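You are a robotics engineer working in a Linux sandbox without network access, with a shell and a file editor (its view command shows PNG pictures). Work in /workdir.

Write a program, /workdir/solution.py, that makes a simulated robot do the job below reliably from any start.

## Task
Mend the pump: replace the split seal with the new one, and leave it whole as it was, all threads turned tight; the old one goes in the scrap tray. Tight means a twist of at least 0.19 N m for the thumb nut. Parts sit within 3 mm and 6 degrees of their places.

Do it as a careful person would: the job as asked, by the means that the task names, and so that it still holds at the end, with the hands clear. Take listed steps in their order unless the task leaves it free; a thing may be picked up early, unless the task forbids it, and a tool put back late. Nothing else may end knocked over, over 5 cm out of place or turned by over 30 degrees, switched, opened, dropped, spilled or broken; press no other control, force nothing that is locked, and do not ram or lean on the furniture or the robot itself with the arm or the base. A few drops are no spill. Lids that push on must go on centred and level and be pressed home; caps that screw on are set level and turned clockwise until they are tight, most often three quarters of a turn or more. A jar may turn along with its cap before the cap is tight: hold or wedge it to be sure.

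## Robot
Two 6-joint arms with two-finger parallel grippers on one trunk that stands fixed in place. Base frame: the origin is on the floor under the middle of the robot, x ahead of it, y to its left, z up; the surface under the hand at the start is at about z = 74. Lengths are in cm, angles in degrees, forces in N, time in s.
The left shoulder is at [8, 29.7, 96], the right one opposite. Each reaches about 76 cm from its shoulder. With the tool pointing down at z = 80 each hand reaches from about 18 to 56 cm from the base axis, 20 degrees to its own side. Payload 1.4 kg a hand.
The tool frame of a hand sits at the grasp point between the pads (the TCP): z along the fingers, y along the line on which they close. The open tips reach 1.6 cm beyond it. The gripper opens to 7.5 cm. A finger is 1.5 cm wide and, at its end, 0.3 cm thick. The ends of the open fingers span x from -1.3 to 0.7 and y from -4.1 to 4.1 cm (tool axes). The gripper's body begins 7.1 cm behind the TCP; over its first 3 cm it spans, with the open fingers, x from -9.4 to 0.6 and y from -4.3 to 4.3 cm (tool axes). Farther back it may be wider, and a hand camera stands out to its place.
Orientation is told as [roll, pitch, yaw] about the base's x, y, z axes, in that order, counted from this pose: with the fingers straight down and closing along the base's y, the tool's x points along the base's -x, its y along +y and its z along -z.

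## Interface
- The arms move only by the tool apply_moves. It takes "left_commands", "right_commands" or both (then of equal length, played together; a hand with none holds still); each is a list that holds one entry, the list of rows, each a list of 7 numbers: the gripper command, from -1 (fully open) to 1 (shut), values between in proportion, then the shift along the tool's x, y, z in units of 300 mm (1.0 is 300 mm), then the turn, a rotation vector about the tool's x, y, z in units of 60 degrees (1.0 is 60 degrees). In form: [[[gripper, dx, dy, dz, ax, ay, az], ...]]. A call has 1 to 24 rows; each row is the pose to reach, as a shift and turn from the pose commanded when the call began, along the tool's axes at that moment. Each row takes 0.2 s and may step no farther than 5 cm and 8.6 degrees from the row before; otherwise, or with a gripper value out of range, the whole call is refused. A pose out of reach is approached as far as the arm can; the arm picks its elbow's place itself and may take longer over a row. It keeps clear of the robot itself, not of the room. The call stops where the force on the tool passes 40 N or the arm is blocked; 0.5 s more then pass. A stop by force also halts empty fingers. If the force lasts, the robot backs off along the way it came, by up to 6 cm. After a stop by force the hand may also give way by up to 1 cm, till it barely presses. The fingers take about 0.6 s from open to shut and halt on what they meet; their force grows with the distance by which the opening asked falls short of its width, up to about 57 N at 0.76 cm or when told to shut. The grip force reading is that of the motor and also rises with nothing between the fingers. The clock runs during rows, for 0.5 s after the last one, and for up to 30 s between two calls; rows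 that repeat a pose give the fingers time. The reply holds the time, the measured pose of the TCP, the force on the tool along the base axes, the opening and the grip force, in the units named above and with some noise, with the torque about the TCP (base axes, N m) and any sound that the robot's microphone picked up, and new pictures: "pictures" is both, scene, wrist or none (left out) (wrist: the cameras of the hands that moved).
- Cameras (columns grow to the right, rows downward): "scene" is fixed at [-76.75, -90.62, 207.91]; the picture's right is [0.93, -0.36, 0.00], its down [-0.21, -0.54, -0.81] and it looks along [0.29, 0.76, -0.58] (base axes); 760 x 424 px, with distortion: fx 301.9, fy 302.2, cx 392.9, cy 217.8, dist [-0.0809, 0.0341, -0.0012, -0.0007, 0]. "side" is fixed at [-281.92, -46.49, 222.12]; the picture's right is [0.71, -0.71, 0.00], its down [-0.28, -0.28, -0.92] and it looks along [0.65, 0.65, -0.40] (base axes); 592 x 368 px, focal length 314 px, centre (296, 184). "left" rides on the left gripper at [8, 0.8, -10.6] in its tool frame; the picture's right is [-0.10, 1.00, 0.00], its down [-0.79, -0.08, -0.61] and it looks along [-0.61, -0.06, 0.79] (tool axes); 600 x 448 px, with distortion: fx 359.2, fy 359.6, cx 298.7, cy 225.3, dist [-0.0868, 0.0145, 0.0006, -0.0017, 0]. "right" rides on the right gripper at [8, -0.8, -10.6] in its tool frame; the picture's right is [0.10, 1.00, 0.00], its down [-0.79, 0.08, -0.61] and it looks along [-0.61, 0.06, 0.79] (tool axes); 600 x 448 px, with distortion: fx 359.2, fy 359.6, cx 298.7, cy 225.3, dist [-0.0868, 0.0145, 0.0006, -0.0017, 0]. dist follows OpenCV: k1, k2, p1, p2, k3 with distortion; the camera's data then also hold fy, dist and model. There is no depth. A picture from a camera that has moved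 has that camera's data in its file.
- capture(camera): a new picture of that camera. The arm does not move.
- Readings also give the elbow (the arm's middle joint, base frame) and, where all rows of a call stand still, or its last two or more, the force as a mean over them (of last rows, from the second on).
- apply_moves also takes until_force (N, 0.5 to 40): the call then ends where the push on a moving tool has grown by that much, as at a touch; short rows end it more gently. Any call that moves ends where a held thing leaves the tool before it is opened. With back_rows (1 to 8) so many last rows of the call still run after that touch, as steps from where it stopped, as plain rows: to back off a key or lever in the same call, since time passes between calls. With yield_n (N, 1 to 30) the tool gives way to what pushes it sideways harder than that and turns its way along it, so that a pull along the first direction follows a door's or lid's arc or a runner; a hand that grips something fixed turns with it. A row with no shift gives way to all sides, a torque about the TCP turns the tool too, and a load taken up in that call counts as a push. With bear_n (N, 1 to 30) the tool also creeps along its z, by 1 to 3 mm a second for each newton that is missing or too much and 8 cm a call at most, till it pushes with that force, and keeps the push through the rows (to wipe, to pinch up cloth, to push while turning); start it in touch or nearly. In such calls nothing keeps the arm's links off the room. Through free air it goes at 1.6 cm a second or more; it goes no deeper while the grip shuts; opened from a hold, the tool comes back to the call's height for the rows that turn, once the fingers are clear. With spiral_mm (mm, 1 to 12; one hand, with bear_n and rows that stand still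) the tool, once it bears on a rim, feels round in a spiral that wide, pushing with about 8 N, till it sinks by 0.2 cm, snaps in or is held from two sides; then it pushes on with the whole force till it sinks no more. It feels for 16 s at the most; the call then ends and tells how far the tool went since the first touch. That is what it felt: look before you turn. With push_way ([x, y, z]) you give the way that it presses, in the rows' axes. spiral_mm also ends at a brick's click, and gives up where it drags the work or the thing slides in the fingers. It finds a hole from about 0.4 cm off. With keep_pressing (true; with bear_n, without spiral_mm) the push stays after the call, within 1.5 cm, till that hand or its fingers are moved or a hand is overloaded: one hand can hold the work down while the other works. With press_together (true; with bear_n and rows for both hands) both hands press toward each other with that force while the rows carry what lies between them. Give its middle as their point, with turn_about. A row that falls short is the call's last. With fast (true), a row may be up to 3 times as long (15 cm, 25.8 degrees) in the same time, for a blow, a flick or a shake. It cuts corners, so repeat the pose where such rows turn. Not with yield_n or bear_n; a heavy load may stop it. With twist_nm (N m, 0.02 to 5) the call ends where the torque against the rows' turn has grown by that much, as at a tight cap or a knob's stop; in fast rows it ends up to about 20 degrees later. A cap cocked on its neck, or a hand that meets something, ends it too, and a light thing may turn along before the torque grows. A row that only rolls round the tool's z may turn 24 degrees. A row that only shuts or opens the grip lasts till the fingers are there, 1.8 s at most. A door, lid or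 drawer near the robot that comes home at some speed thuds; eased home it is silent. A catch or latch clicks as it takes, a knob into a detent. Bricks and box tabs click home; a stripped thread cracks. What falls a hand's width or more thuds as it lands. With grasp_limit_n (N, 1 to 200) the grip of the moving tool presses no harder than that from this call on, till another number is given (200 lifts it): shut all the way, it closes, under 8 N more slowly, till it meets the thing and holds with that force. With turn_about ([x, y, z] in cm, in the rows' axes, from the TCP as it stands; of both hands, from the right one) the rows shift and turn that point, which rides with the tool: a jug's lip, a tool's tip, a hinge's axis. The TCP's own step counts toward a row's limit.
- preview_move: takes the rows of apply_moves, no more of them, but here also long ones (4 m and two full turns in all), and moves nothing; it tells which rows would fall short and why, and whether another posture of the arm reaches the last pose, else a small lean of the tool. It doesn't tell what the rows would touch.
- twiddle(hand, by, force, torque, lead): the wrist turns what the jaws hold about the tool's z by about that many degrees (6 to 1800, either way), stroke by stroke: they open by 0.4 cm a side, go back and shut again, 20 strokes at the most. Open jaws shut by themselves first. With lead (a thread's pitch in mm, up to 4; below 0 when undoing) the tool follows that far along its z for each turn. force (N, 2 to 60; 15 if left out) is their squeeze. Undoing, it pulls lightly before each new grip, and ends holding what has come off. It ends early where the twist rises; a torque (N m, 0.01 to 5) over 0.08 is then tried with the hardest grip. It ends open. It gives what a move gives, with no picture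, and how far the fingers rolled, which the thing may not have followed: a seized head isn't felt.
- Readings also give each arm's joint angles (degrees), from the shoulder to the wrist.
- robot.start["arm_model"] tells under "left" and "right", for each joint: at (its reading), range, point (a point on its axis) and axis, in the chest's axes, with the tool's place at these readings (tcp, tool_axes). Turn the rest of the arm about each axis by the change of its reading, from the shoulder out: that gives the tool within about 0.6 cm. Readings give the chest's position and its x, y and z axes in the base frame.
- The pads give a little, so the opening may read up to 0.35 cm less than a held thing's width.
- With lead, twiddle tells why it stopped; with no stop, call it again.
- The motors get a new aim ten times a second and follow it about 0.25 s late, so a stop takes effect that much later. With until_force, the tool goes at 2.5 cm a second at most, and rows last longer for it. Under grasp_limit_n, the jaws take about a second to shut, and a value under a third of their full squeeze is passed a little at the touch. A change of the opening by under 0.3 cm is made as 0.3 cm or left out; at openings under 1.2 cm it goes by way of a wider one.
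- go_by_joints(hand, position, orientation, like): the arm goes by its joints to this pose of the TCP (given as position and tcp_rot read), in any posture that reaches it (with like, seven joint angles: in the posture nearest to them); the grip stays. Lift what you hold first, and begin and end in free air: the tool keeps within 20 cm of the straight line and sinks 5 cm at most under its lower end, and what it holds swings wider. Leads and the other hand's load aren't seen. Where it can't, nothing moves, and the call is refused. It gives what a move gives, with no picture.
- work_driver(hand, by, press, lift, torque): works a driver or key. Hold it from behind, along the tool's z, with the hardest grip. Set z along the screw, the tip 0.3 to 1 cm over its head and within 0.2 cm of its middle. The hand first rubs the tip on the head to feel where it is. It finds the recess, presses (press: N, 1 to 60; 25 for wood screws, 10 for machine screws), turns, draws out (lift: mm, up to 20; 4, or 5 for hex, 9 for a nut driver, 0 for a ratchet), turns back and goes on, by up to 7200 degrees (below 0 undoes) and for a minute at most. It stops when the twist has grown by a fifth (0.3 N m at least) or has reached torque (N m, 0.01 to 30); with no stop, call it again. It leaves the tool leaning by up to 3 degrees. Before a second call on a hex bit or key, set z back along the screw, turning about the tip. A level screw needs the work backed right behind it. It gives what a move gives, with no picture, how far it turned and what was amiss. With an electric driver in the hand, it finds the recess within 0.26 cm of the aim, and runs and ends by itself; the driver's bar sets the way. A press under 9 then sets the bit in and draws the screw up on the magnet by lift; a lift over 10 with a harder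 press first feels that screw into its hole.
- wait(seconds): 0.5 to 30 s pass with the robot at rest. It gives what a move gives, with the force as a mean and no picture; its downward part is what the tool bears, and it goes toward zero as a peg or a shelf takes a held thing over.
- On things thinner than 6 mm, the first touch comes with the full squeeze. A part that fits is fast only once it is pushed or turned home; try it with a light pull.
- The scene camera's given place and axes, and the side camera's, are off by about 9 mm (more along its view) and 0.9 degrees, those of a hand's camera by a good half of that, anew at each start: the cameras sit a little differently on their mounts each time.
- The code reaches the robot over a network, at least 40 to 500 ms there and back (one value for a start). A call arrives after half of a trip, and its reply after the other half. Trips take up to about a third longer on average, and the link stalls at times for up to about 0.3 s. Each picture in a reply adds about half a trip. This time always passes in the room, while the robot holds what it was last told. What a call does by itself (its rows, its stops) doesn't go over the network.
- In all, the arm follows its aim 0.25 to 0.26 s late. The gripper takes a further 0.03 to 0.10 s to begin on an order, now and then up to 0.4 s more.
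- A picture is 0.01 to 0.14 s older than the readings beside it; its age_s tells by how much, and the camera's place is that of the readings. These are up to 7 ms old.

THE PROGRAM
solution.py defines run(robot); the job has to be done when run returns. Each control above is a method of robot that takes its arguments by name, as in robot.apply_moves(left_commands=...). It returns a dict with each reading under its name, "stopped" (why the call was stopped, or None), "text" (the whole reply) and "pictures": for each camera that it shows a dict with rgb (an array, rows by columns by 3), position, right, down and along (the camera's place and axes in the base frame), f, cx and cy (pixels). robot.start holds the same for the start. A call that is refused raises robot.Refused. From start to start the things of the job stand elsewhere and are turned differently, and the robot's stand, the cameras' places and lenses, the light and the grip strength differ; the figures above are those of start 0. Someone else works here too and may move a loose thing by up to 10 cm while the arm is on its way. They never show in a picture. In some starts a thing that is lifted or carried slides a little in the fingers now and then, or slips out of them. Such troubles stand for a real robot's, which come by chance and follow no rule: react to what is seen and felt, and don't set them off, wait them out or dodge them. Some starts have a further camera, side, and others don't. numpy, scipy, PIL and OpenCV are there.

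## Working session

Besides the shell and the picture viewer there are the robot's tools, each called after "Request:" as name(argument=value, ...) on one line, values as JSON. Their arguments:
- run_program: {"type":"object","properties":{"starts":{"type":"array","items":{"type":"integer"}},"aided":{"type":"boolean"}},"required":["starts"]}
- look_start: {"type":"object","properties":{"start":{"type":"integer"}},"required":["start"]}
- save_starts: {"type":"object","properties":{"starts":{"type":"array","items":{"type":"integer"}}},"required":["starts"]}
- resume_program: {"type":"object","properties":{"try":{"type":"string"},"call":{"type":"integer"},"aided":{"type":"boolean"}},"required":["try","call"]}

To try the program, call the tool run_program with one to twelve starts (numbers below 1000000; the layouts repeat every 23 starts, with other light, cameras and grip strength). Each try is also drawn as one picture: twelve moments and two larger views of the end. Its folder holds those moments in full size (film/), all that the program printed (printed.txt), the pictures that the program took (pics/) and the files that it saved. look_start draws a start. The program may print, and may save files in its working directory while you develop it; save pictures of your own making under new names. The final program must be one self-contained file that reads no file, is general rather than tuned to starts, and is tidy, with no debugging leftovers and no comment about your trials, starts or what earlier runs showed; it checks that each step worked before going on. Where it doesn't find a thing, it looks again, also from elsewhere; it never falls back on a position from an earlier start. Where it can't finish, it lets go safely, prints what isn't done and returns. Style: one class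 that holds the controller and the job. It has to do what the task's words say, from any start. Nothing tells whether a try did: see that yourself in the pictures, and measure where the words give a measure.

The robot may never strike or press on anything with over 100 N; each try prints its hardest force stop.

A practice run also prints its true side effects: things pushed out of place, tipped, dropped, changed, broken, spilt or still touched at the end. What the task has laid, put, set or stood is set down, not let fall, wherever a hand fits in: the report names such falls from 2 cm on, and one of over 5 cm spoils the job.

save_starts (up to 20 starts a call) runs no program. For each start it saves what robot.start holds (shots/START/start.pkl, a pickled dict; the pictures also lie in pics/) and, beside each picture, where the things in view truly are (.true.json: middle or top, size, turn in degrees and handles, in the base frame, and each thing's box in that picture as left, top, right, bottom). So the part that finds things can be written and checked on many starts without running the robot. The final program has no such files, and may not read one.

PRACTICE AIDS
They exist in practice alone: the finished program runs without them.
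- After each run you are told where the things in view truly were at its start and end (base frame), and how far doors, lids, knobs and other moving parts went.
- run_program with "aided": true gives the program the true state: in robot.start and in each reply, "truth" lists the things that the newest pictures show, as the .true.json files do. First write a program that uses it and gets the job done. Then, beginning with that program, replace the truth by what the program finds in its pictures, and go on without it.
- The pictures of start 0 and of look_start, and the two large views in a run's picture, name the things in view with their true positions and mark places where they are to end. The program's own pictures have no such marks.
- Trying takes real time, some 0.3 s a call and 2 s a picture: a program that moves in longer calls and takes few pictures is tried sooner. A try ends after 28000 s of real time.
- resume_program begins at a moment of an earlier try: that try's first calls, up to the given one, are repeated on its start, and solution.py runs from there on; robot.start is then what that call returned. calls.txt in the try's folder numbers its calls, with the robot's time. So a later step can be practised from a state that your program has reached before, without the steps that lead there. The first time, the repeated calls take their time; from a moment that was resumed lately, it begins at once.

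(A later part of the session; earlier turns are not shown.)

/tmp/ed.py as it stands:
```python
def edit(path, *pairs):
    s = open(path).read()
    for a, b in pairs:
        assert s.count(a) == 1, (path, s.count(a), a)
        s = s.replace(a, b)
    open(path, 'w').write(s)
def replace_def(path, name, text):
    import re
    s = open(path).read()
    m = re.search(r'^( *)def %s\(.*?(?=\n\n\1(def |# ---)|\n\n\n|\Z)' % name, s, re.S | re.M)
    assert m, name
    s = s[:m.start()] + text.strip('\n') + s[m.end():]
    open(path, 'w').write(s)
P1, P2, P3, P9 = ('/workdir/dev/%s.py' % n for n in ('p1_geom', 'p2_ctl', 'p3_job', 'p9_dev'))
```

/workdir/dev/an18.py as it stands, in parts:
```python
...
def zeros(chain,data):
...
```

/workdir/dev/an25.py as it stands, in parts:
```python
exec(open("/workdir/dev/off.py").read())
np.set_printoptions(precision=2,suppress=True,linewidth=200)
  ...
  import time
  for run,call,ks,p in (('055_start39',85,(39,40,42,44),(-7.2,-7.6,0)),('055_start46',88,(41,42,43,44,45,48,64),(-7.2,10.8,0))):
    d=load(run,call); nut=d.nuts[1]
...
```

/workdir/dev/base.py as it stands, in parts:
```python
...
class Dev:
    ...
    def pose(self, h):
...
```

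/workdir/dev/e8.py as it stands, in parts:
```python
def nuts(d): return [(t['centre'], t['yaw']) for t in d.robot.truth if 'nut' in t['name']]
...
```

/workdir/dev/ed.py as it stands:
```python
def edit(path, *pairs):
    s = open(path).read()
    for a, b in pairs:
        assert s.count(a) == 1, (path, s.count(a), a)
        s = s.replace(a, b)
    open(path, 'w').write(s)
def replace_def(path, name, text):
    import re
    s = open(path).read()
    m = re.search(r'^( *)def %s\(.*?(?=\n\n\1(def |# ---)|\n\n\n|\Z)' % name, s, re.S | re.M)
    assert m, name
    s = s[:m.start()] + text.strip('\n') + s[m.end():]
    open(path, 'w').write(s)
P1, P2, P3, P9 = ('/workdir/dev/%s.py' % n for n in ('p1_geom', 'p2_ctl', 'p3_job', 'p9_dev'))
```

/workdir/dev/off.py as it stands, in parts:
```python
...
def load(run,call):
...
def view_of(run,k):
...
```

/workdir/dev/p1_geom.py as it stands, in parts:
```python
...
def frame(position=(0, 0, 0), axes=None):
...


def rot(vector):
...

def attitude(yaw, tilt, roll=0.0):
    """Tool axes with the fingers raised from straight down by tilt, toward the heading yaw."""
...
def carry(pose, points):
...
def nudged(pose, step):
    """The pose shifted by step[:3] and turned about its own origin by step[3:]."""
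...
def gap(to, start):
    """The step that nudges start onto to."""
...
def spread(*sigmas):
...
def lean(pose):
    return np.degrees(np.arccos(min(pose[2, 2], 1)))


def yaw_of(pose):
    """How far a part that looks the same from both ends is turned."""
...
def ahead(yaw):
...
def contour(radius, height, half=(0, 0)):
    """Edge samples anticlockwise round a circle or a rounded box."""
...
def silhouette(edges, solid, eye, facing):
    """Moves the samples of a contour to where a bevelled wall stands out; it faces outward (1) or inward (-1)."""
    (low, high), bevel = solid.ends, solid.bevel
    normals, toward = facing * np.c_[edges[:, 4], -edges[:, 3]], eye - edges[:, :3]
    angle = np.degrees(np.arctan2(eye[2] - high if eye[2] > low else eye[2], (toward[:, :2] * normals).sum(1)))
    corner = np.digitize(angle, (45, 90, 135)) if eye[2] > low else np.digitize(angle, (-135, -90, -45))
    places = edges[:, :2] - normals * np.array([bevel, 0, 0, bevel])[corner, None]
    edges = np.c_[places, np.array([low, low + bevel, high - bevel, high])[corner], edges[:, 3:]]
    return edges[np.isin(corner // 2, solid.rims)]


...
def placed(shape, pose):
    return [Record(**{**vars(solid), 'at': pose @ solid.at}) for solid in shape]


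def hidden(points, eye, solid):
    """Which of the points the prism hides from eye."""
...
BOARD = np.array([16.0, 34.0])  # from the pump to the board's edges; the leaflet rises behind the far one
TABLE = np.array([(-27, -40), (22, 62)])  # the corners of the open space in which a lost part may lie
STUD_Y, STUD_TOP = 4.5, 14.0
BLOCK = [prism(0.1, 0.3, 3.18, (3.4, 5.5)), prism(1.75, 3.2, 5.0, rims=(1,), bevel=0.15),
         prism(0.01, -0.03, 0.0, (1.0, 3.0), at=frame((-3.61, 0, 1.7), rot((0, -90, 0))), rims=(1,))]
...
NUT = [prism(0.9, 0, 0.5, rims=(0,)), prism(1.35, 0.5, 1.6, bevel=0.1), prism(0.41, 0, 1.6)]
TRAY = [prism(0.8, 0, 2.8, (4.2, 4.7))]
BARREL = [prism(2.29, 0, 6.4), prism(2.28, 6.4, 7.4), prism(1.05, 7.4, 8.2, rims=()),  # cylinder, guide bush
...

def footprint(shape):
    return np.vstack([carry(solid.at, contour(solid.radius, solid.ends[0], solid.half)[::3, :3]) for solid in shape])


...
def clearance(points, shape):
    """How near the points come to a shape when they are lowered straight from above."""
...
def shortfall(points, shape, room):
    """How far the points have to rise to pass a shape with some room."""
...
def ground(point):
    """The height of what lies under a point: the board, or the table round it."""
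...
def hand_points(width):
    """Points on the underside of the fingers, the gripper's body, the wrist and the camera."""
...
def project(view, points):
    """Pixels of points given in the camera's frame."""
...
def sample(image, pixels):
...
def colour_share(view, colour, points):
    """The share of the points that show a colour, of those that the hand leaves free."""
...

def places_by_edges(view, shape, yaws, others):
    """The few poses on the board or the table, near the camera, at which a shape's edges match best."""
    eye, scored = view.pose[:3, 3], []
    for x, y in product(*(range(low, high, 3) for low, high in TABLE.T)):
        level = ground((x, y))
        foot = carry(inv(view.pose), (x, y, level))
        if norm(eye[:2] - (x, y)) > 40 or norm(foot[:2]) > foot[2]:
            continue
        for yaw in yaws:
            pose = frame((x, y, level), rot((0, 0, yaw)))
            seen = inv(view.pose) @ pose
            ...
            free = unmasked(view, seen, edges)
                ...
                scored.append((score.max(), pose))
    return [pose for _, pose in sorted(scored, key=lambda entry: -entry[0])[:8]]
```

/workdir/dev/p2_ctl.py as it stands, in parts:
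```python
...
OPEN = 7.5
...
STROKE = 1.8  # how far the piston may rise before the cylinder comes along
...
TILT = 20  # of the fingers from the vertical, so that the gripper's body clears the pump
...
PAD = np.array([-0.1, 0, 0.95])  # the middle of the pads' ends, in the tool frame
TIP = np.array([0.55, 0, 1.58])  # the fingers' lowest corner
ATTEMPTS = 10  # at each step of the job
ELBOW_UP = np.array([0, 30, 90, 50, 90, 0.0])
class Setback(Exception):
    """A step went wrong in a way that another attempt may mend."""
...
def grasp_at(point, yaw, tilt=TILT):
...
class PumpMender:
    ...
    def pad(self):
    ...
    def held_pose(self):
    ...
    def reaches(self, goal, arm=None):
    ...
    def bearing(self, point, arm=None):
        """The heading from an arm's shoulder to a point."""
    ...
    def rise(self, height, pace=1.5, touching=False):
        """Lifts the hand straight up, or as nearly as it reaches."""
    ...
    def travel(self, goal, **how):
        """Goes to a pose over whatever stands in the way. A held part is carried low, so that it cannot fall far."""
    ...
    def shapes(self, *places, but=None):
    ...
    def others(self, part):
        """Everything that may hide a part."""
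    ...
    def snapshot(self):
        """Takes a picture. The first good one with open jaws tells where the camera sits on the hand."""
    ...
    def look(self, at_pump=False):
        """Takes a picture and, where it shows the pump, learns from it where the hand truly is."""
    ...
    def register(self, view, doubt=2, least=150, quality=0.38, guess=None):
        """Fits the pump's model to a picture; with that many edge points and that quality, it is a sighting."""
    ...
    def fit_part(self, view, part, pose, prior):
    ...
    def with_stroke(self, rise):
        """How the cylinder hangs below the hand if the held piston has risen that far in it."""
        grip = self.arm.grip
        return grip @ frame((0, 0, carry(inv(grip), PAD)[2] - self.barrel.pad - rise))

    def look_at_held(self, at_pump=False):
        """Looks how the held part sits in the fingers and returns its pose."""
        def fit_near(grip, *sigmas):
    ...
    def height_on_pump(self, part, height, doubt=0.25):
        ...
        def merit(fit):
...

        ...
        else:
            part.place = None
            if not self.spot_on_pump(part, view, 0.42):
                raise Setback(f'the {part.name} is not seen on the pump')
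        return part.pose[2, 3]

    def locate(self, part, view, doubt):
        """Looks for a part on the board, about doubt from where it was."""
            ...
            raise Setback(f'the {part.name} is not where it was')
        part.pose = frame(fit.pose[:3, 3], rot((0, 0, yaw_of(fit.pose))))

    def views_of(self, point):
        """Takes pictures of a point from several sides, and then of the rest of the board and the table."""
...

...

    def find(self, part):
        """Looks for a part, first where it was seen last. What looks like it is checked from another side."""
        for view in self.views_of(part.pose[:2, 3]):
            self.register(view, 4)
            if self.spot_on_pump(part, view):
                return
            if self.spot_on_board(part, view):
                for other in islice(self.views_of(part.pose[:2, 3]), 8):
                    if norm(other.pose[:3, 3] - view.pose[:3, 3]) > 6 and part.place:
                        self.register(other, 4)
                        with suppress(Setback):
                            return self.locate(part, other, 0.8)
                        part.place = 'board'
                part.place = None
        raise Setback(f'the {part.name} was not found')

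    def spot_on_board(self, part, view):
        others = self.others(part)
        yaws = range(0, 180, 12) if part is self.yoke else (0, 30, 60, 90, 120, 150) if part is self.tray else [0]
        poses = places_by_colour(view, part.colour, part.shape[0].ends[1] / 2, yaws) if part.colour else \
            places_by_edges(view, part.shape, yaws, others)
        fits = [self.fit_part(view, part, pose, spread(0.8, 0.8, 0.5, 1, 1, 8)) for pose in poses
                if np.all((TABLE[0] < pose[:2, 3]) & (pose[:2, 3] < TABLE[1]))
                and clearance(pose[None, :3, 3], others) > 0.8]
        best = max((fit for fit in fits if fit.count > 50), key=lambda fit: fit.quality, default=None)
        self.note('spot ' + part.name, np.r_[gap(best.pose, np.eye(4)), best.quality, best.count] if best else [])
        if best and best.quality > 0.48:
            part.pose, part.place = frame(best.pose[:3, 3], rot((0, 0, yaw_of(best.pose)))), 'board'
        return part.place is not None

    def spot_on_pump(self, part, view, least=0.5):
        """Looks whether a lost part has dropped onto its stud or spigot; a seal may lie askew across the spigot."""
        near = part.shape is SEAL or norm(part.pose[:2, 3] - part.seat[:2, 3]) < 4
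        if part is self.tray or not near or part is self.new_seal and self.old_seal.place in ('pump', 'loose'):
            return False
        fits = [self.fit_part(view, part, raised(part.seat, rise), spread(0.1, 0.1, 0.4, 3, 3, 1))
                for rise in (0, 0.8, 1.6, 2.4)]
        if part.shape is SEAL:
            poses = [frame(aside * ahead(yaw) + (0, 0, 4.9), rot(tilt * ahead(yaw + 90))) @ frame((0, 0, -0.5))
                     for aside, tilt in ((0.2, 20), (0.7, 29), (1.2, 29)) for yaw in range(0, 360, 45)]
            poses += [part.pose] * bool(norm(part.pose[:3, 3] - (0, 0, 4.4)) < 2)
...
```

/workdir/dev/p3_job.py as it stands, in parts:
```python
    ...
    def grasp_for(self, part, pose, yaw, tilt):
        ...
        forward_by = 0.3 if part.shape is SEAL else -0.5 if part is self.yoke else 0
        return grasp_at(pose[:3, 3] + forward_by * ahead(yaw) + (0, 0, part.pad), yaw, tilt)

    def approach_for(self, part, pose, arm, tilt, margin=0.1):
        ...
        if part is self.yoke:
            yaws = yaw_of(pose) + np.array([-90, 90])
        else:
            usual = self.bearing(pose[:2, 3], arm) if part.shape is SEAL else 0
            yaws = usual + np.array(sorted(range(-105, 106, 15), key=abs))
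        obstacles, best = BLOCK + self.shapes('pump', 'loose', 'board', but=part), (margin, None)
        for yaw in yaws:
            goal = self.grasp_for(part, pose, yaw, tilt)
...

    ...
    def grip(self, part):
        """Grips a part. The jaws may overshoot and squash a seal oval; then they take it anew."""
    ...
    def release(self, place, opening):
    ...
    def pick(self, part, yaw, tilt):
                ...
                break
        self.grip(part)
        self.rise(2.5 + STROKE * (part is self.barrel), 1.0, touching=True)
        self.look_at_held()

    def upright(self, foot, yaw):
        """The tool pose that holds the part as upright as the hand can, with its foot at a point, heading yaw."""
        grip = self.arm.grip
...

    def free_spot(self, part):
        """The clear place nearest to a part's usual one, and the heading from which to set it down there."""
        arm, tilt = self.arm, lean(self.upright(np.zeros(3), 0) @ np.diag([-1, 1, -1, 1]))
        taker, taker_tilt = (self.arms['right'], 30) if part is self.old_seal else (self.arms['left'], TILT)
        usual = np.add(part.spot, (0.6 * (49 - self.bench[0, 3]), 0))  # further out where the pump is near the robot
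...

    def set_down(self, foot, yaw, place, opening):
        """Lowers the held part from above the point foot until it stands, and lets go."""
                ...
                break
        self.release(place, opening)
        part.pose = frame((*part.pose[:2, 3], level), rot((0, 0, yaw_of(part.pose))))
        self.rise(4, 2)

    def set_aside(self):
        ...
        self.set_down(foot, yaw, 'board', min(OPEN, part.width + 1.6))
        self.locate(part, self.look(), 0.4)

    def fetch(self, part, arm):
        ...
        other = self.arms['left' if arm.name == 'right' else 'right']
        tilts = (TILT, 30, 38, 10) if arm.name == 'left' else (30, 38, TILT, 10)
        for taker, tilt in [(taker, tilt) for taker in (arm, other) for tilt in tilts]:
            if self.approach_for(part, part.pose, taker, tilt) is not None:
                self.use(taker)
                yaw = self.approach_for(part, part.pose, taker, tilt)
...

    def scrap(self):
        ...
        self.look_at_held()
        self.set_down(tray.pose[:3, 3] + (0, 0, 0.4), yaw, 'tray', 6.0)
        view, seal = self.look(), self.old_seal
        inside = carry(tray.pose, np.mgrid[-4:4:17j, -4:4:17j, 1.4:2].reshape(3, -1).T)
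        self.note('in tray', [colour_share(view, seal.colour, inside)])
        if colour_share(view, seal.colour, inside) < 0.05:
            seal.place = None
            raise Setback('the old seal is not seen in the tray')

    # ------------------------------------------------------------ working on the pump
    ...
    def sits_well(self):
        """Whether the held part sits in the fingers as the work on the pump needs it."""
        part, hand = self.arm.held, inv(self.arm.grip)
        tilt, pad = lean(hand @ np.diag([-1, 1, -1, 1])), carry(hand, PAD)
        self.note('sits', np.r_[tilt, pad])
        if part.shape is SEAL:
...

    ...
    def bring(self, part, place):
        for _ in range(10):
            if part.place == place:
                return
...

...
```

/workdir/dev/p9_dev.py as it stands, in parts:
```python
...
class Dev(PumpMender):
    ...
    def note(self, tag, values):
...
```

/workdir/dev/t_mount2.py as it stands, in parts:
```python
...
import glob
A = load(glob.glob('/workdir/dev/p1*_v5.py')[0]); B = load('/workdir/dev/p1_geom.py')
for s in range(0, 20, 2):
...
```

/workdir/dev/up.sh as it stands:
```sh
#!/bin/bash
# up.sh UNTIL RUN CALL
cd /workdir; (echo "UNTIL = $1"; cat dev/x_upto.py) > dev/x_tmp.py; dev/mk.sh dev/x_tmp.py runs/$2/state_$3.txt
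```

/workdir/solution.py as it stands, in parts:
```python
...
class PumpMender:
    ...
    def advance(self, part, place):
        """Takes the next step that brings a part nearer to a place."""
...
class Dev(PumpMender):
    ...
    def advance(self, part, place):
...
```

```bash
cd /workdir; cat > dev/an26.py <<'E'
exec(open("/workdir/dev/off.py").read())
src=open('/workdir/dev/p1_geom.py').read(); src=src[src.index('def places_by_edges'):].replace("[pose for _, pose in sorted(scored, key=lambda entry: -entry[0])[:8]]","sorted(scored, key=lambda entry: -entry[0])"); exec(src)
def contrast(view, others):
    grid = np.moveaxis(np.mgrid[TABLE[0,0]:TABLE[1,0]:0.25, TABLE[0,1]:TABLE[1,1]:0.25, 0.8:1], 0, -1)[:, :, 0]
    seen = carry(inv(view.pose), grid); pixels = project(view, seen)
    energy = np.minimum(sample(np.hypot(view.du, view.dv).mean(-1), pixels), 6)
    free = (sample(view.free, pixels) > .99) & (norm(seen[..., :2], axis=-1) < seen[..., 2]) & (norm(seen,axis=-1)<50)
    energy=np.where(free,energy,2)
    ring = cv2.getStructuringElement(cv2.MORPH_ELLIPSE,(13,13))
    smooth = cv2.GaussianBlur(energy,(0,0),2.5)
    score = smooth - np.max([np.minimum(np.roll(smooth,(a,b),(0,1)),np.roll(smooth,(-a,-b),(0,1))) for a,b in ((11,0),(10,4),(8,8),(4,10),(0,11),(-4,10),(-8,8),(-10,4))],0)
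    peaks = (score >= cv2.dilate(score, ring)) & free
    return sorted(((s,frame(p*(1,1,0))) for s,p in zip(score[peaks],grid[peaks])),key=lambda e:-e[0])
for run,call,ks,p in (('055_start39',85,range(39,62),(-7.2,-7.6,0)),('055_start46',88,range(41,59),(-7.2,10.8,0))):
    d=load(run,call); nut=d.nuts[1]; others=d.others(nut)
    for k in ks:
        v=view_of(run,k); u=project(v,carry(inv(v.pose),p)); vis=0<u[0]<600 and 0<u[1]<448 and v.free[int(u[1]),int(u[0])]>0
        out=''
        for C in (places_by_edges(v,NUT,[0],others),contrast(v,others)):
            C=[(s,P) for s,P in C if P[0,3]<16 and clearance(P[None,:3,3],others)>1.0 and not any(hidden(carry(P,[(0,0,.8)]),v.pose[:3,3],o)[0] for o in others)]
            out+=' | '+' '.join('%s%.2f(%d,%d)'%('*'*int(norm(P[:2,3]-p[:2])<1.6),s,P[0,3],P[1,3]) for s,P in C[:3])
        print(k,'V' if vis else ' ',out)
E
python3 dev/an26.py
```

```text
39 V  | 0.35(7,2) 0.31(6,-20) 0.29(6,-20) | *3.66(-6,-8) 3.46(10,-20) 2.89(4,-11)
40 V  | 0.32(-23,-6) *0.31(-6,-6) 0.26(-23,-17) | *4.15(-7,-7) 3.16(-13,-6) 2.76(10,-19)
41    | 0.31(4,-35) 0.31(7,-20) 0.30(-2,-34) | 3.17(-4,-36) 2.51(15,-25) 2.44(4,-21)
42 V  | 0.29(-24,-31) 0.27(-24,-17) 0.27(-24,-31) | *3.65(-6,-8) 3.37(-13,-6) 3.25(5,-20)
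43    | 0.26(13,-13) 0.25(13,-8) 0.24(5,-17) | 3.31(11,-19) 2.68(4,-20) 2.08(12,-11)
44 V  | *0.32(-8,-7) *0.30(-8,-6) *0.25(-7,-7) | *3.94(-6,-8) 3.88(-13,6) 3.25(-14,-6)
45    | 0.35(-12,-39) 0.33(-12,-39) 0.31(7,-41) | 4.17(15,-33) 3.65(6,-39) 3.08(-11,-39)
46    | 0.19(7,0) 0.14(7,55) 0.11(6,3) | 1.63(15,32) 1.50(4,4) 0.80(5,0)
47    | 0.27(3,40) 0.20(-15,31) 0.16(-17,30) | 2.78(-3,6) 1.94(-16,31) 1.44(-13,8)
48    | 0.41(-25,33) 0.35(-26,30) 0.33(-25,32) | 3.21(-16,32) 2.65(-3,6) 2.56(-13,8)
49    | 0.30(10,60) 0.29(-2,60) 0.29(14,60) | 2.45(12,58) 1.98(13,34) 1.79(15,15)
50    | 0.31(-24,52) 0.31(-16,60) 0.29(-20,60) | 3.34(-10,61) 2.40(0,58) 2.21(-7,58)
51    | 0.38(-24,41) 0.36(-24,41) 0.32(-16,60) | 3.19(-16,33) 2.50(-27,40) 2.39(-2,58)
52 V  | 0.33(-5,-6) 0.32(9,-20) 0.32(9,-20) | *3.85(-7,-7) 3.47(-13,-6) 3.37(-3,-18)
53 V  | 0.33(-23,-6) 0.31(9,-17) *0.29(-6,-6) | *3.82(-7,-7) 3.56(-13,-6) 2.98(12,-19)
54 V  | *0.36(-6,-6) *0.36(-6,-6) *0.20(-7,-7) | *4.22(-7,-8) 3.24(-13,-6) 3.19(-7,-5)
55 V  | *0.39(-6,-6) *0.36(-6,-6) 0.36(-24,6) | *4.34(-6,-8) 3.57(-13,7) 3.29(-13,-5)
56    | 0.38(-23,-16) 0.36(-6,-41) 0.36(3,-37) | 3.87(-12,-40) 3.82(6,-38) 2.76(5,-20)
57 V  | 0.35(-28,-11) 0.32(-28,-11) 0.31(-23,0) | *4.26(-6,-8) 3.27(-13,-6) 3.15(4,-20)
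58    | 0.35(-13,0) 0.34(-26,4) 0.31(7,0) | 3.81(-13,6) 3.09(-13,-5) 2.98(-27,6)
59 V  | 0.30(10,2) 0.19(13,32) 0.19(13,32) | 3.48(-2,7) 3.18(2,7) 2.37(12,34)
60 V  | 0.36(11,26) 0.23(-24,1) 0.22(-24,10) | 3.34(-13,7) 2.43(-1,9) 2.16(-23,-3)
61    | 0.34(-12,-41) 0.32(-12,-39) 0.31(-7,-41) | 3.90(-12,-40) 3.17(0,-36) 2.29(-23,-16)
41 V  | *0.47(-7,10) *0.39(-7,10) 0.29(7,31) | *4.16(-8,11) 2.65(-2,7) 2.35(-13,7)
42 V  | *0.45(-7,10) *0.41(-7,11) 0.30(-24,-3) | 4.11(-8,12) 3.28(-1,9) 3.03(-13,7)
43 V  | *0.48(-7,10) 0.42(15,20) *0.38(-7,10) | *4.14(-7,10) 2.75(-16,31) 2.46(-2,7)
44 V  | *0.44(-7,11) *0.43(-7,11) 0.32(8,5) | *4.03(-7,11) 3.14(15,21) 3.05(-13,8)
45 V  | *0.49(-7,10) *0.39(-7,10) 0.39(4,40) | *4.12(-8,11) 2.60(-2,7) 2.52(-16,31)
46 V  | *0.44(-7,10) *0.37(-8,10) 0.21(-14,5) | *4.17(-7,11) 3.77(0,-12) 3.40(-13,6)
47    | 0.21(7,-1) 0.20(13,-6) 0.16(10,55) | 2.96(15,20) 2.26(15,-6) 1.13(12,34)
48 V  | *0.46(-7,10) 0.42(-25,33) 0.39(-25,35) | 4.31(-9,11) 3.36(-17,32) 2.73(-17,-1)
49    | 0.35(4,-17) 0.26(13,-8) 0.22(13,-4) | 3.03(3,-21) 2.86(11,-19) 2.84(15,20)
50 V  | *0.45(-7,11) *0.40(-7,10) 0.38(-26,-10) | 3.89(-9,10) 3.35(-14,6) 3.09(-27,-10)
51    | 0.31(-24,50) 0.29(-3,60) 0.29(-21,56) | 2.86(-12,61) 2.36(0,57) 2.03(-5,57)
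52    | 0.32(11,2) 0.31(11,-7) 0.28(-24,-16) | 3.37(5,-20) 3.04(1,-24) 2.72(2,-21)
53    | 0.34(14,59) 0.30(-3,59) 0.28(-6,59) | 3.13(15,21) 2.76(14,58) 1.88(-5,58)
54    | 0.42(-26,39) 0.38(-25,32) 0.38(-25,40) | 3.81(-17,32) 3.08(-27,32) 2.81(-17,23)
55    | 0.35(0,-37) 0.32(-2,-37) 0.32(-4,-35) | 2.82(-4,-37) 2.79(-4,-35) 2.64(11,-19)
56    | 0.46(0,-43) 0.38(-11,-41) 0.36(3,-24) | 3.80(-11,-40) 3.56(4,-37) 3.47(0,-40)
57    | 0.45(0,-43) 0.43(8,-41) 0.40(-11,-38) | 3.78(0,-40) 3.48(7,-38) 3.18(-12,-39)
58 V  | *0.43(-7,11) *0.42(-7,11) *0.36(-8,11) | 4.19(-9,12) 3.37(-1,9) 2.80(-13,8)
```

```bash
cd /workdir; RAW=1 python3 dev/show.py 055_start39 2 1 all 44 56
```

```text
(no output)
```

View /workdir/pics/s.png

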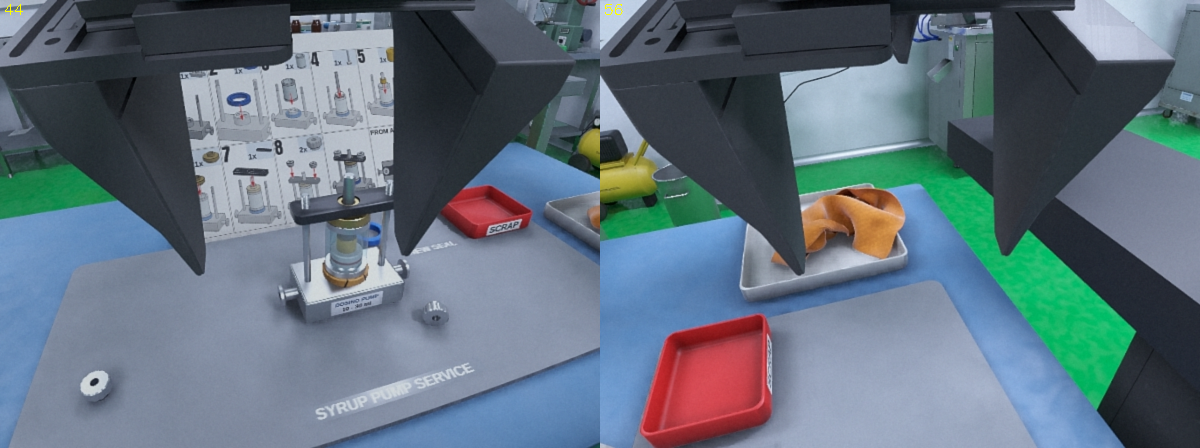

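```bash
cd /workdir; cat > dev/an27.py <<'E'
exec(open("/workdir/dev/off.py").read())
for run in ('055_start39','055_start46','055_start38','055_start49'):
    call=sorted(int(p.split('_')[-1][:-4]) for p in glob.glob(f'/workdir/runs/{run}/state_*'))[6]
    d=load(run,call); print(run,d.bench[:2,3])
    for arm in ('left','right'):
      for xy in ((-8,24),(-6,12),(-8,-8),(6,14),(4,-14)):
        out=''
        for tilt in (-35,-25,20,42):
            ok=[y for y in range(-135,136,15) if all(d.reaches(grasp_at((*xy,z),y,tilt),d.arms[arm]) for z in (1.1,4))]
            out+=' | t%d %s'%(tilt,'%d..%d(%d)'%(ok[0],ok[-1],len(ok)) if ok else '-')
        print('  ',arm[0],xy,out)
E
python3 dev/an27.py
```

```text
055_start39 [44.35 16.25]
   l (-8, 24)  | t-35 -90..135(12) | t-25 -105..135(17) | t20 -75..120(14) | t42 -60..105(4)
   l (-6, 12)  | t-35 -120..120(12) | t-25 -120..120(17) | t20 -105..105(15) | t42 -90..90(6)
   l (-8, -8)  | t-35 -120..90(7) | t-25 -135..90(12) | t20 -135..60(13) | t42 -120..45(5)
   l (6, 14)  | t-35 -120..120(7) | t-25 -120..120(8) | t20 -105..105(15) | t42 -90..90(13)
   l (4, -14)  | t-35 -135..90(4) | t-25 -135..90(4) | t20 -135..75(15) | t42 -120..45(12)
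   r (-8, 24)  | t-35 - | t-25 - | t20 - | t42 -
   r (-6, 12)  | t-35 - | t-25 - | t20 - | t42 -
   r (-8, -8)  | t-35 -60..-45(2) | t-25 -60..135(4) | t20 -45..135(12) | t42 -30..135(8)
   r (6, 14)  | t-35 - | t-25 - | t20 - | t42 -
   r (4, -14)  | t-35 -75..-75(1) | t-25 -75..-75(1) | t20 -30..105(10) | t42 -30..120(11)
055_start46 [49.09 15.5 ]
   l (-8, 24)  | t-35 -105..135(11) | t-25 -105..135(17) | t20 -90..120(15) | t42 -75..105(8)
   l (-6, 12)  | t-35 -120..120(10) | t-25 -120..120(15) | t20 -105..105(15) | t42 -90..90(8)
   l (-8, -8)  | t-35 -135..90(7) | t-25 -135..90(9) | t20 -135..75(15) | t42 -120..60(13)
   l (6, 14)  | t-35 -120..120(6) | t-25 -120..120(6) | t20 -105..105(15) | t42 -90..90(13)
   l (4, -14)  | t-35 -135..90(3) | t-25 -135..90(3) | t20 -90..30(9) | t42 -105..45(11)
   r (-8, 24)  | t-35 - | t-25 - | t20 - | t42 -
   r (-6, 12)  | t-35 - | t-25 - | t20 - | t42 -
   r (-8, -8)  | t-35 -75..-60(2) | t-25 -75..-45(3) | t20 -45..135(13) | t42 -30..135(12)
   r (6, 14)  | t-35 - | t-25 - | t20 - | t42 -
   r (4, -14)  | t-35 - | t-25 - | t20 15..60(4) | t42 -30..90(9)Traceback (most recent call last):
  File "/workdir/dev/an27.py", line 3, in <module>
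    call=sorted(int(p.split('_')[-1][:-4]) for p in glob.glob(f'/workdir/runs/{run}/state_*'))[6]
         ~~~~~~~~~~~~~~~~~~~~~~~~~~~~~~~~~~~~~~~~~~~~~~~~~~~~~~~~~~~~~~~~~~~~~~~~~~~~~~~~~~~~~^^^
IndexError: list index out of range
```

```bash
cd /workdir; python3 - <<'E'
exec(open('/workdir/dev/ed.py').read())
edit(P1,
("""    angle = np.degrees(np.arctan2(eye[2] - high if eye[2] > low else eye[2], (toward[:, :2] * normals).sum(1)))
    corner = np.digitize(angle, (45, 90, 135)) if eye[2] > low else np.digitize(angle, (-135, -90, -45))
""","""    angle = np.degrees(np.arctan2(toward[:, 2], (toward[:, :2] * normals).sum(1)))
    corner = np.digitize(angle, (45, 90, 135) if eye[2] > low else (-135, -90, -45))
"""),
("""TRAY = [prism""","""# How a nut may come to rest: upright, upside down, on its rim, or on its rim and its boss.
NUT_RESTS = [np.eye(4), frame((0, 0, 1.6), rot((180, 0, 0))),
             *(frame(axes=rot((0, 0, yaw))) @ frame((x, 0, z), rot((0, tilt, 0)))
               for x, z, tilt in ((-1.05, 1.27, 90), (-0.78, 0.66, 47)) for yaw in range(0, 360, 30))]
TRAY = [prism"""),
("""def footprint(shape):
    return np.vstack([carry(solid.at, contour(solid.radius, solid.ends[0], solid.half)[::3, :3]) for solid in shape])
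""","""def rim_points(shape):
    return np.vstack([carry(solid.at, contour(solid.radius, end, solid.half)[::3, :3])
                      for solid in shape for end in solid.ends])
"""),
("np.degrees(np.arccos(min(pose[2, 2], 1)))","np.degrees(np.arccos(np.clip(pose[2, 2], -1, 1)))"),
)
s=open(P1).read().rstrip('\n')+'''


def places_by_contrast(view, others):
    """Points on the board or the table where something as small as a nut stands out, the plainest first."""
    grid = np.stack(np.meshgrid(np.arange(TABLE[0, 0], BOARD[0], 0.25), np.arange(*TABLE[:, 1], 0.25), 0.5), -1)[:, :, 0]
    seen = carry(inv(view.pose), grid)
    pixels = project(view, seen)
    covered = np.any([hidden(grid.reshape(-1, 3), view.pose[:3, 3], solid) for solid in others], axis=0)
    covered = cv2.dilate(covered.reshape(grid.shape[:2]).astype(np.uint8), np.ones((5, 5))) > 0
    free = (sample(view.free, pixels) > 0.99) & ~covered & (norm(seen[..., :2], axis=-1) < seen[..., 2])
    contrast = np.minimum(sample(np.hypot(view.du, view.dv).mean(-1), pixels), 6)
    contrast = cv2.GaussianBlur(np.where(free, contrast, 1), (0, 0), 2.5)
    # A long edge or a line of print shows on both sides of a point as well.
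    steps = [(11 * ahead(yaw)[:2]).round().astype(int) for yaw in range(0, 180, 20)]
    score = contrast - np.max([np.minimum(*(np.roll(contrast, way * step, (0, 1)) for way in (1, -1)))
                               for step in steps], axis=0)
    peaks = (score >= cv2.dilate(score, np.ones((13, 13)))) & (score > 2) & (norm(seen, axis=-1) < 50)
    return [np.array([x, y, ground((x, y))]) for x, y, _ in grid[peaks][np.argsort(-score[peaks])]]
'''
open(P1,'w').write(s)
t=open(P3).read().replace('footprint(','rim_points('); open(P3,'w').write(t)
E
cat > dev/an26.py <<'E'
exec(open("/workdir/dev/off.py").read())
src=open('/workdir/dev/p1_geom.py').read(); src=src[src.index('def places_by_contrast'):]; src=src[:src.index('    return [')]+'    return sorted(zip(score[peaks],map(tuple,grid[peaks])))[::-1]'; exec(src)
for run,call,ks,p in (('055_start39',85,range(39,62),(-7.2,-7.6,0)),('055_start46',88,range(41,59),(-7.2,10.8,0))):
    d=load(run,call); nut=d.nuts[1]; others=d.others(nut)
    for k in ks:
        v=view_of(run,k); u=project(v,carry(inv(v.pose),p)); vis=0<u[0]<600 and 0<u[1]<448 and v.free[int(u[1]),int(u[0])]>0
        t=time.time(); C=places_by_contrast(v,others)
        print(k,'V' if vis else ' ',' '.join('%s%.1f(%.1f,%.1f)'%('*'*int(norm(np.subtract(P[:2],p[:2]))<2),s,P[0],P[1]) for s,P in C[:3]), len(C), '%.1f'%(time.time()-t))
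E
python3 dev/an26.py
```

```text
39 V *3.6(-6.5,-8.0) 3.1(4.2,-11.5) 2.9(15.8,7.2) 6 0.6
40 V 4.3(9.2,-20.0) *4.2(-7.0,-8.0) 3.5(-13.2,-6.2) 7 0.6
41   3.1(5.2,-20.2) 3.0(13.5,-20.5) 2.9(-4.5,-35.5) 5 0.6
42 V *3.6(-6.5,-8.0) 3.5(-13.5,-6.5) 3.4(4.2,-11.8) 8 0.6
43   3.5(5.0,-20.5) 3.0(4.2,-12.5) 2 0.6
44 V *4.0(-6.0,-8.5) 3.8(-13.5,6.8) 3.4(-13.8,-6.2) 6 0.6
45   4.9(6.2,-40.0) 4.2(-12.2,-40.0) 3.9(-5.8,-39.8) 9 0.6
46   2.0(15.8,31.8) 1 0.6
47   2.3(-2.5,7.5) 2.2(-16.8,32.0) 2 0.6
48   3.7(-13.5,1.5) 3.4(-16.5,2.8) 3.2(-16.8,32.2) 7 0.5
49   3.5(12.5,58.2) 2.5(-5.8,58.2) 2.5(-1.0,61.8) 7 0.6
50   4.0(-10.8,61.8) 3.5(-1.2,58.2) 3.2(-7.5,58.2) 5 0.5
51   3.1(-16.8,28.0) 3.0(-16.8,33.0) 2.7(-27.0,40.2) 8 0.6
52 V *4.0(-7.2,-8.2) 3.3(-13.0,-6.5) 3.2(5.0,-20.5) 8 0.5
53 V 3.8(10.8,-20.0) *3.8(-7.0,-8.0) 3.6(-13.2,-6.2) 6 0.6
54 V *4.2(-7.2,-8.8) *3.4(-6.5,-5.8) 3.4(-13.2,-6.2) 9 0.5
55 V *4.4(-6.5,-9.2) 3.6(-13.5,7.0) *3.2(-7.2,-5.8) 7 0.6
56   4.9(-10.8,-39.8) 4.8(6.5,-40.0) 4.0(2.8,-39.8) 6 0.6
57 V *4.3(-6.5,-8.2) 3.4(-13.5,-6.0) 3.0(-27.0,-3.0) 6 0.6
58   3.8(-13.5,6.5) 3.5(-27.0,6.2) 3.3(-13.8,-6.5) 6 0.6
59 V 3.0(-2.2,7.0) 2.7(8.0,34.5) 2.6(13.5,34.5) 5 0.6
60 V 3.6(-13.5,7.2) 2.3(-0.5,9.2) 2.3(-2.2,7.2) 8 0.5
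61   4.9(-12.0,-40.0) 4.3(-0.8,-40.0) 4.3(-7.2,-39.8) 7 0.6
41 V *4.1(-8.2,11.5) 3.0(-2.0,7.5) 2.6(-13.5,-6.0) 7 0.5
42 V *4.1(-8.2,11.8) 3.4(-13.5,7.2) 3.4(-13.5,-6.2) 8 0.6
43 V 4.2(15.8,10.5) *4.1(-7.5,11.0) 3.1(-10.0,24.5) 6 0.5
44 V *4.0(-7.0,11.2) 2.9(-13.2,7.5) 2.9(-0.8,9.0) 6 0.6
45 V *4.2(-8.0,11.2) 3.0(-16.5,32.0) 2.8(-2.0,7.5) 6 0.5
46 V *4.1(-8.0,11.0) 3.4(-16.5,-20.2) 3.3(-13.5,6.8) 9 0.6
47    0 0.5
48 V *4.2(-8.8,11.8) 3.7(-16.8,-1.2) 3.3(-16.8,32.2) 10 0.6
49   3.5(4.0,-21.2) 3.3(15.8,-15.2) 3.3(4.5,-13.2) 5 0.5
50 V *4.2(-8.5,11.0) 3.7(-16.8,-4.8) 3.4(-16.8,31.2) 11 0.6
51   3.1(-12.0,61.8) 3.0(0.2,58.0) 2.8(-5.2,58.0) 4 0.5
52   2.8(-16.5,-6.8) 2.8(4.2,-13.8) 2.8(0.5,-13.0) 10 0.6
53   3.3(13.5,58.2) 3.1(15.8,14.5) 2.9(-5.8,58.2) 3 0.5
54   3.7(-17.2,32.5) 3.5(-17.0,22.8) 3.3(-11.5,27.0) 8 0.5
55   3.2(11.8,-20.5) 3.2(15.8,15.0) 2.8(4.8,-20.2) 6 0.5
56   4.9(-12.0,-40.0) 4.7(-1.5,-40.0) 3.8(15.8,-6.8) 17 0.5
57   4.7(-11.2,-40.0) 4.7(-0.5,-40.0) 4.5(6.5,-39.8) 9 0.5
58 V 4.2(-8.8,12.2) 3.6(-1.2,8.8) 3.2(-16.5,26.2) 8 0.5
```

```bash
cd /workdir; python3 - <<'E'
s=open('dev/p1_geom.py').read()
s=s[:s.index('def places_by_contrast')]+'''def places_by_contrast(view, others):
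    """Points on the board or the table where something as small as a nut stands out, the plainest first."""
    (near, right), (far, left) = TABLE
    grid = np.moveaxis(np.mgrid[near:far:0.25, right:left:0.25, 1:2], 0, -1)[:, :, 0]
    seen = carry(inv(view.pose), grid)
    pixels = project(view, seen)
    free = (sample(view.free, pixels) > 0.99) & (norm(seen[..., :2], axis=-1) < seen[..., 2])
    covered = np.any([hidden(grid.reshape(-1, 3), view.pose[:3, 3], solid) for solid in others], axis=0)
    covered = cv2.dilate(covered.reshape(free.shape).astype(np.uint8), np.ones((5, 5))) > 0
    contrast = np.where(free, np.minimum(sample(np.hypot(view.du, view.dv).mean(-1), pixels), 6), 4)
    middle, around = (cv2.GaussianBlur(image, (0, 0), 2.5) for image in (contrast * (free & ~covered), contrast))
    # A long edge or a line of print shows on both sides of a point as well.
    steps = [(12 * ahead(yaw)[:2]).round().astype(int) for yaw in range(0, 180, 15)]
    score = middle - np.max([np.minimum(np.roll(around, step, (0, 1)), np.roll(around, -step, (0, 1)))
                             for step in steps], axis=0)
    peaks = (score >= cv2.dilate(score, np.ones((13, 13)))) & (score > 1.8) & (norm(seen, axis=-1) < 50)
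    peaks &= (grid[..., 0] < BOARD[0]) & (np.pad(peaks[12:-12, 12:-12], 12))
    return [np.array([x, y, ground((x, y))]) for x, y, _ in grid[peaks][np.argsort(-score[peaks])]]
'''
open('dev/p1_geom.py','w').write(s)
E
python3 dev/an26.py | cut -c1-70
```

```text
39 V *3.7(-6.8,-7.8) 3.0(4.0,-11.5) 2.1(11.2,-19.8) 4 0.7
40 V *4.3(-7.0,-7.8) 3.0(-13.2,-6.0) 1.8(11.5,-19.5) 3 0.6
41   2.3(11.2,-19.8) 2.3(6.0,-20.0) 2 0.7
42 V *3.6(-6.8,-7.8) 3.1(-13.8,-5.2) 2.9(4.0,-12.0) 5 0.6
43   2.0(5.2,-19.8) 1 0.7
44 V *4.0(-6.8,-8.0) 3.5(-13.8,6.5) 3.0(-14.0,-6.0) 5 0.6
45   2.7(5.5,-21.0) 2.0(4.2,-37.0) 2.0(11.2,-20.5) 3 0.6
46    0 0.6
47   2.4(-3.8,7.0) 2.2(-8.2,26.0) 2 0.7
48   3.3(-17.2,31.5) 3.0(-8.5,26.2) 2.4(-13.5,8.0) 5 0.6
49   2.2(13.8,34.2) 1 0.6
50    0 0.6
51   3.1(-16.8,33.2) 2.5(-8.5,27.2) 2 0.7
52 V *3.8(-7.0,-7.2) 3.2(-13.0,-6.0) 2.9(4.5,-12.0) 6 0.6
53 V *4.1(-7.0,-7.5) 3.2(-13.2,-5.8) 2 0.6
54 V *4.3(-7.0,-8.0) 3.4(10.8,-3.8) 3.2(-7.0,-5.5) 5 0.6
55 V *4.5(-6.8,-8.5) 3.5(-13.5,6.8) 3.2(-7.8,-5.5) 5 0.6
56   2.6(-11.8,-36.2) 1.8(5.0,-36.8) 2 0.6
57 V *4.3(-6.8,-7.8) 2.9(-13.8,-6.2) 2 0.6
58   3.6(-13.8,6.8) 3.0(-14.0,-6.0) 2.2(-2.8,7.5) 3 0.6
59 V 3.0(-3.0,7.2) 2.7(13.2,34.5) 2.3(2.8,7.5) 4 0.6
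60 V 3.4(-13.8,7.2) 2.7(-4.2,7.0) 2.5(-1.2,9.5) 6 0.6
61   3.2(-12.0,-36.8) 1 0.6
41 V *4.4(-8.2,11.2) 2.7(-2.8,7.8) 2.6(-11.5,26.0) 5 0.6
42 V *4.3(-8.5,11.5) 3.2(-2.0,9.2) 3.1(-13.8,-5.2) 5 0.7
43 V *4.4(-7.8,10.8) 3.6(-10.2,24.2) 3.0(-16.8,30.5) 3 0.6
44 V *4.3(-7.5,12.2) 3.0(-1.2,9.5) 2.8(-13.2,8.0) 5 0.6
45 V *4.4(-8.2,11.5) 2.8(-11.2,26.0) 2.6(-2.8,7.8) 4 0.6
46 V *4.4(-8.2,11.0) 4.0(0.2,-13.0) 3.1(-13.8,6.8) 6 0.6
47   3.0(15.5,20.0) 1 0.6
48 V *4.3(-8.8,11.5) 3.6(-17.2,31.5) 3.3(-11.5,26.2) 5 0.6
49   3.7(1.0,-13.0) 2.0(3.5,-15.2) 1.9(4.2,-20.0) 3 0.6
50 V *3.8(-8.0,10.5) 3.3(-11.5,25.8) 3.3(-14.0,6.8) 6 0.6
51    0 0.6
52   4.2(6.0,-13.8) 4.1(0.8,-12.8) 3.1(1.5,-21.0) 7 0.6
53   1.8(13.0,34.2) 1 0.6
54   4.0(-11.8,26.8) 3.6(-17.8,31.8) 2 0.6
55   3.7(1.0,-12.8) 2.8(6.0,-13.8) 2.5(11.2,-19.8) 4 0.6
56   4.3(5.8,-13.0) 4.2(1.0,-12.5) 2.8(-16.5,-31.2) 9 0.5
57   3.7(5.8,-12.8) 2.9(4.8,-20.0) 2.9(-12.2,-36.0) 7 0.6
58 V 4.4(-9.0,12.2) 3.4(-1.8,9.2) 2.7(-13.8,8.0) 6 0.6
```

```bash
cd /workdir; python3 - <<'E'
exec(open('/workdir/dev/ed.py').read())
edit(P1,("    peaks &= (grid[..., 0] < BOARD[0]) & (np.pad(peaks[12:-12, 12:-12], 12))\n","    peaks = np.pad(peaks[12:-12, 12:-12], 12) & (grid[..., 0] < BOARD[0])\n"),
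("TABLE = np.array([(-27, -40), (22, 62)])","TABLE = np.array([(-28, -40), (22, 62)])"))
replace_def(P2,'views_of','''    def views_of(self, point, near=False):
        """Takes pictures of a point from several sides, and then, unless from near by, of the board and the table."""
        def usable(pose):
            return not shortfall(carry(pose, hand_points(OPEN)), obstacles, 1.8) and self.reaches(pose)

        rest = sorted(np.mgrid[-24:9:16, -24:41:16].reshape(2, -1).T, key=lambda other: norm(other - point[:2]))
        sides = [(point, turn) for turn in (0, -45, 45, -80)]
        sides += [(other, turn) for turn in (0, -50) for other in rest if not near]
        obstacles = BLOCK + self.shapes('pump', 'loose', 'board')
        for target, turn in sides:
            yaw = self.bearing(target) + turn
            poses = (grasp_at((*target[:2], height) - back * height * ahead(yaw), yaw, tilt)
                     for height in ((5, 11, 22) if near else [22])
                     for back, tilt in ((0.5, TILT), (0.77, TILT), (1.05, TILT), (0.1, 0), (-0.23, -12)))
            pose = next(filter(usable, poses), None)
            if pose is not None:
                self.travel(pose, **({} if self.arm.held else {'opening': OPEN}))
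                yield self.snapshot()
''')
replace_def(P2,'find','''    def find(self, part):
        """Looks for a part, first where it was seen last. What looks like it is checked from other sides."""
        examined = []
        for view in self.views_of(part.pose[:2, 3]):
            self.register(view, 4)
            if self.spot_on_pump(part, view) or self.spot_in_tray(part, view):
                return
            if part.shape is NUT:
                for point in [point for point in places_by_contrast(view, self.others(part))
                              if all(norm(point - other) > 2.5 for other in examined)][:1]:
                    examined.append(point)
                    self.examine(part, point)
            elif self.spot_on_board(part, view):
                self.confirm(part, view)
            if part.place:
                return
        raise Setback(f'the {part.name} was not found')

    def confirm(self, part, first):
        """Checks from another side that a part lies where a first picture has shown it."""
        for view in islice(self.views_of(part.pose[:2, 3]), 8):
            if norm(view.pose[:3, 3] - first.pose[:3, 3]) > 6:
                self.register(view, 4)
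                part.place = 'board'
                with suppress(Setback):
                    return self.locate(part, view, 0.8)
        part.place = None

    def examine(self, nut, point):
        """Looks closely, from up to three sides, whether a nut lies at a point, and which way up."""
        table, prior = [], spread(0.8, 0.8, 0.4, 1, 1, 10)
        for view in self.views_of(point, near=True):
            self.register(view, 4)
            fits = [self.fit_part(view, nut, frame(point) @ rest, prior) for rest in NUT_RESTS]
            self.note('rests', [100 * fit.quality for fit in fits] + [fits[0].count])
            if fits[0].count > 40:
                table.append(fits)
            if len(table) == 3:
                break
        fits = max(zip(*table), key=lambda fits: sum(fit.quality for fit in fits), default=None)
        if fits and np.mean([fit.quality for fit in fits]) > 0.38:
            pose = max(fits, key=lambda fit: fit.quality).pose
            self.note('examined', np.r_[pose[:3, 3], lean(pose), pose[:2, 2]])
            if clearance(pose[None, :3, 3], self.others(nut)) > 0.2:
                nut.pose, nut.place = pose, 'board'

    def spot_in_tray(self, part, view):
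        if part is self.old_seal and self.tray.place and self.new_seal.place == 'pump':
            fit = self.fit_part(view, self.tray, self.tray.pose, spread(1, 1, 0.4, 0.7, 0.7, 5))
            inside = carry(fit.pose, np.mgrid[-4:4:17j, -4:4:17j, 1.4:2].reshape(3, -1).T)
            self.note('in tray', [fit.quality, fit.count, colour_share(view, part.colour, inside)])
            if fit.quality > 0.38 and fit.count > 60 and colour_share(view, part.colour, inside) > 0.05:
                part.place = 'tray'
        return part.place is not None
''')
edit(P2,("        part.pose = frame(fit.pose[:3, 3], rot((0, 0, yaw_of(fit.pose))))\n\n    def views_of","        part.pose = nudged(part.pose, gap(fit.pose, part.pose) * (1, 1, 1, 0, 0, 1))\n\n    def views_of"),
("ATTEMPTS = 10","STEEPEST = (-35, 42)  # the tilts at which the gripper's body and its camera just clear the board\nATTEMPTS = 10"))
edit(P3,
("""        return grasp_at(pose[:3, 3] + forward_by * ahead(yaw) + (0, 0, part.pad), yaw, tilt)
""","""        higher_by = 0.55 if lean(pose) > 135 else 0
        return grasp_at(carry(pose, (0, 0, part.pad)) + forward_by * ahead(yaw) + (0, 0, higher_by), yaw, tilt)
"""),
("""            yaws = yaw_of(pose) + np.array([-90, 90])
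        else:
""","""            yaws = yaw_of(pose) + np.array([-90, 90])
        elif 20 < lean(pose) < 135:  # along a toppled nut, if possible so that tilting the hand back will raise it
            headward = np.degrees(np.arctan2(pose[1, 2], pose[0, 2]))
            yaws = (headward + np.array([0, 180] if tilt > 0 else [180])) % 360 - 180
        else:
"""),
("""        self.grip(part)
        self.rise(2.5 + STROKE""","""        part.place = None
        self.grip(part)
        self.rise(2.5 + STROKE"""),
("""        grip = self.arm.grip
        x, y, z = grip[:3, 2]
        tilt, roll = np.degrees(np.arctan2(-x, -z)), np.degrees(np.arcsin(y))
        axes = rot(np.clip(roll, -10, 10) * ahead(yaw)) @ attitude(yaw, np.clip(tilt, 5, 40))
""","""        grip = self.arm.grip
        roll = np.clip(np.degrees(np.arcsin(grip[1, 2])), -10, 10)
        axes = rot(roll * ahead(yaw)) @ attitude(yaw, self.holding_tilt())
"""),
("""    def upright(self, foot, yaw):
""","""    def holding_tilt(self):
        \"\"\"The hand's tilt that brings the held part nearest to upright.\"\"\"
        x, _, z = self.arm.grip[:3, 2]
        return np.clip(np.degrees(np.arctan2(-x, -z)), *(STEEPEST if self.arm.held.shape is NUT else (5, 40)))

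    def upright(self, foot, yaw):
"""),
("        arm, tilt = self.arm, lean(self.upright(np.zeros(3), 0) @ np.diag([-1, 1, -1, 1]))\n","        arm, tilt = self.arm, self.holding_tilt()\n"),
("""        self.release(place, opening)
        part.pose = frame((*part.pose[:2, 3], level), rot((0, 0, yaw_of(part.pose))))
        self.rise(4, 2)
""","""        self.release(place if lean(self.held_pose()) < 20 else None, opening)
        part.pose = frame((*part.pose[:2, 3], level), rot((0, 0, yaw_of(part.pose))))
        self.rise(4, 2)
"""),
("""        self.locate(part, self.look(), 0.4)
""","""        if part.place:
            self.locate(part, self.look(), 0.4)
"""),
("""        tilts = (TILT, 30, 38, 10) if arm.name == 'left' else (30, 38, TILT, 10)
""","""        tilts = (TILT, 30, 38, 10) if arm.name == 'left' else (30, 38, TILT, 10)
        if lean(part.pose) > 20:  # the hand rights a toppled nut by tilting from one extreme to the other
            tilts = (STEEPEST[0], -25, STEEPEST[1], 30, TILT, 10)
"""),
("""        self.set_down(tray.pose[:3, 3] + (0, 0, 0.4), yaw, 'tray', 6.0)
        view, seal = self.look(), self.old_seal
        inside = carry(tray.pose, np.mgrid[-4:4:17j, -4:4:17j, 1.4:2].reshape(3, -1).T)
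        self.note('in tray', [colour_share(view, seal.colour, inside)])
        if colour_share(view, seal.colour, inside) < 0.05:
            seal.place = None
            raise Setback('the old seal is not seen in the tray')
""","""        self.set_down(tray.pose[:3, 3] + (0, 0, 0.4), yaw, None, 6.0)
        self.find(self.old_seal)
"""),
("""        part, hand = self.arm.held, inv(self.arm.grip)
        tilt, pad = lean(hand @ np.diag([-1, 1, -1, 1])), carry(hand, PAD)
""","""        part, tilt, pad = self.arm.held, self.holding_tilt(), carry(inv(self.arm.grip), PAD)
"""),
("for _ in range(10):\n            if part.place == place:","for _ in range(15):\n            if part.place == place:"),
)
E
grep -n "def spot_on_board" -A14 dev/p2_ctl.py | head -3; dev/up.sh 15 055_start39 85; cat dev/x_upto.py; head -3 runs/055_start39/calls.txt
```

```text
567:    def spot_on_board(self, part, view):
568-        others = self.others(part)
569-        yaws = range(0, 180, 12) if part is self.yoke else (0, 30, 60, 90, 120, 150) if part is self.tray else [0]
def run(robot):
    out = sys.stdout; sys.stdout = open('log.txt', 'w')
    d = Dev(robot); d.until = UNTIL
    try:
        d.mend()
    except Exception:
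        print(traceback.format_exc()); print(traceback.format_exc()[-400:], file=out)
    finally:
        d.true(); d.flush(True); sys.stdout.close(); sys.stdout = out
        print(' | '.join(l.strip()[:70] for l in open('log.txt') if l.startswith(('Setback', 'Not done', 'The pump')))[-500:])
1 2.3 s apply_moves
2 4.9 s apply_moves
3 5.0 s capture
```

```bash
cd /workdir; cat > dev/x_nut.py <<'E'
def _plan(self):
    nut = [n for n in self.nuts if n.place is None][0]
    def right():
        for _ in range(15):
            if nut.place == 'loose': return
            self.advance(nut, 'pump')
    return [('right the nut', right)]
Dev.plan = _plan
E
dev/mk.sh dev/x_nut.py runs/055_start39/state_85.txt; cat dev/mk.sh; tail -3 solution.py
```

```text
#!/bin/bash
# mk.sh experiment.py [state file]
cd /workdir
{ cat dev/p1_geom.py dev/p2_ctl.py; [ -f dev/p3_job.py ] && cat dev/p3_job.py; cat dev/p9_dev.py; [ -n "$2" ] && echo "STATE = '$(cat $2)'"; cat $1; } > solution.py
python3 -m py_compile solution.py
            self.advance(nut, 'pump')
    return [('right the nut', right)]
Dev.plan = _plan
```

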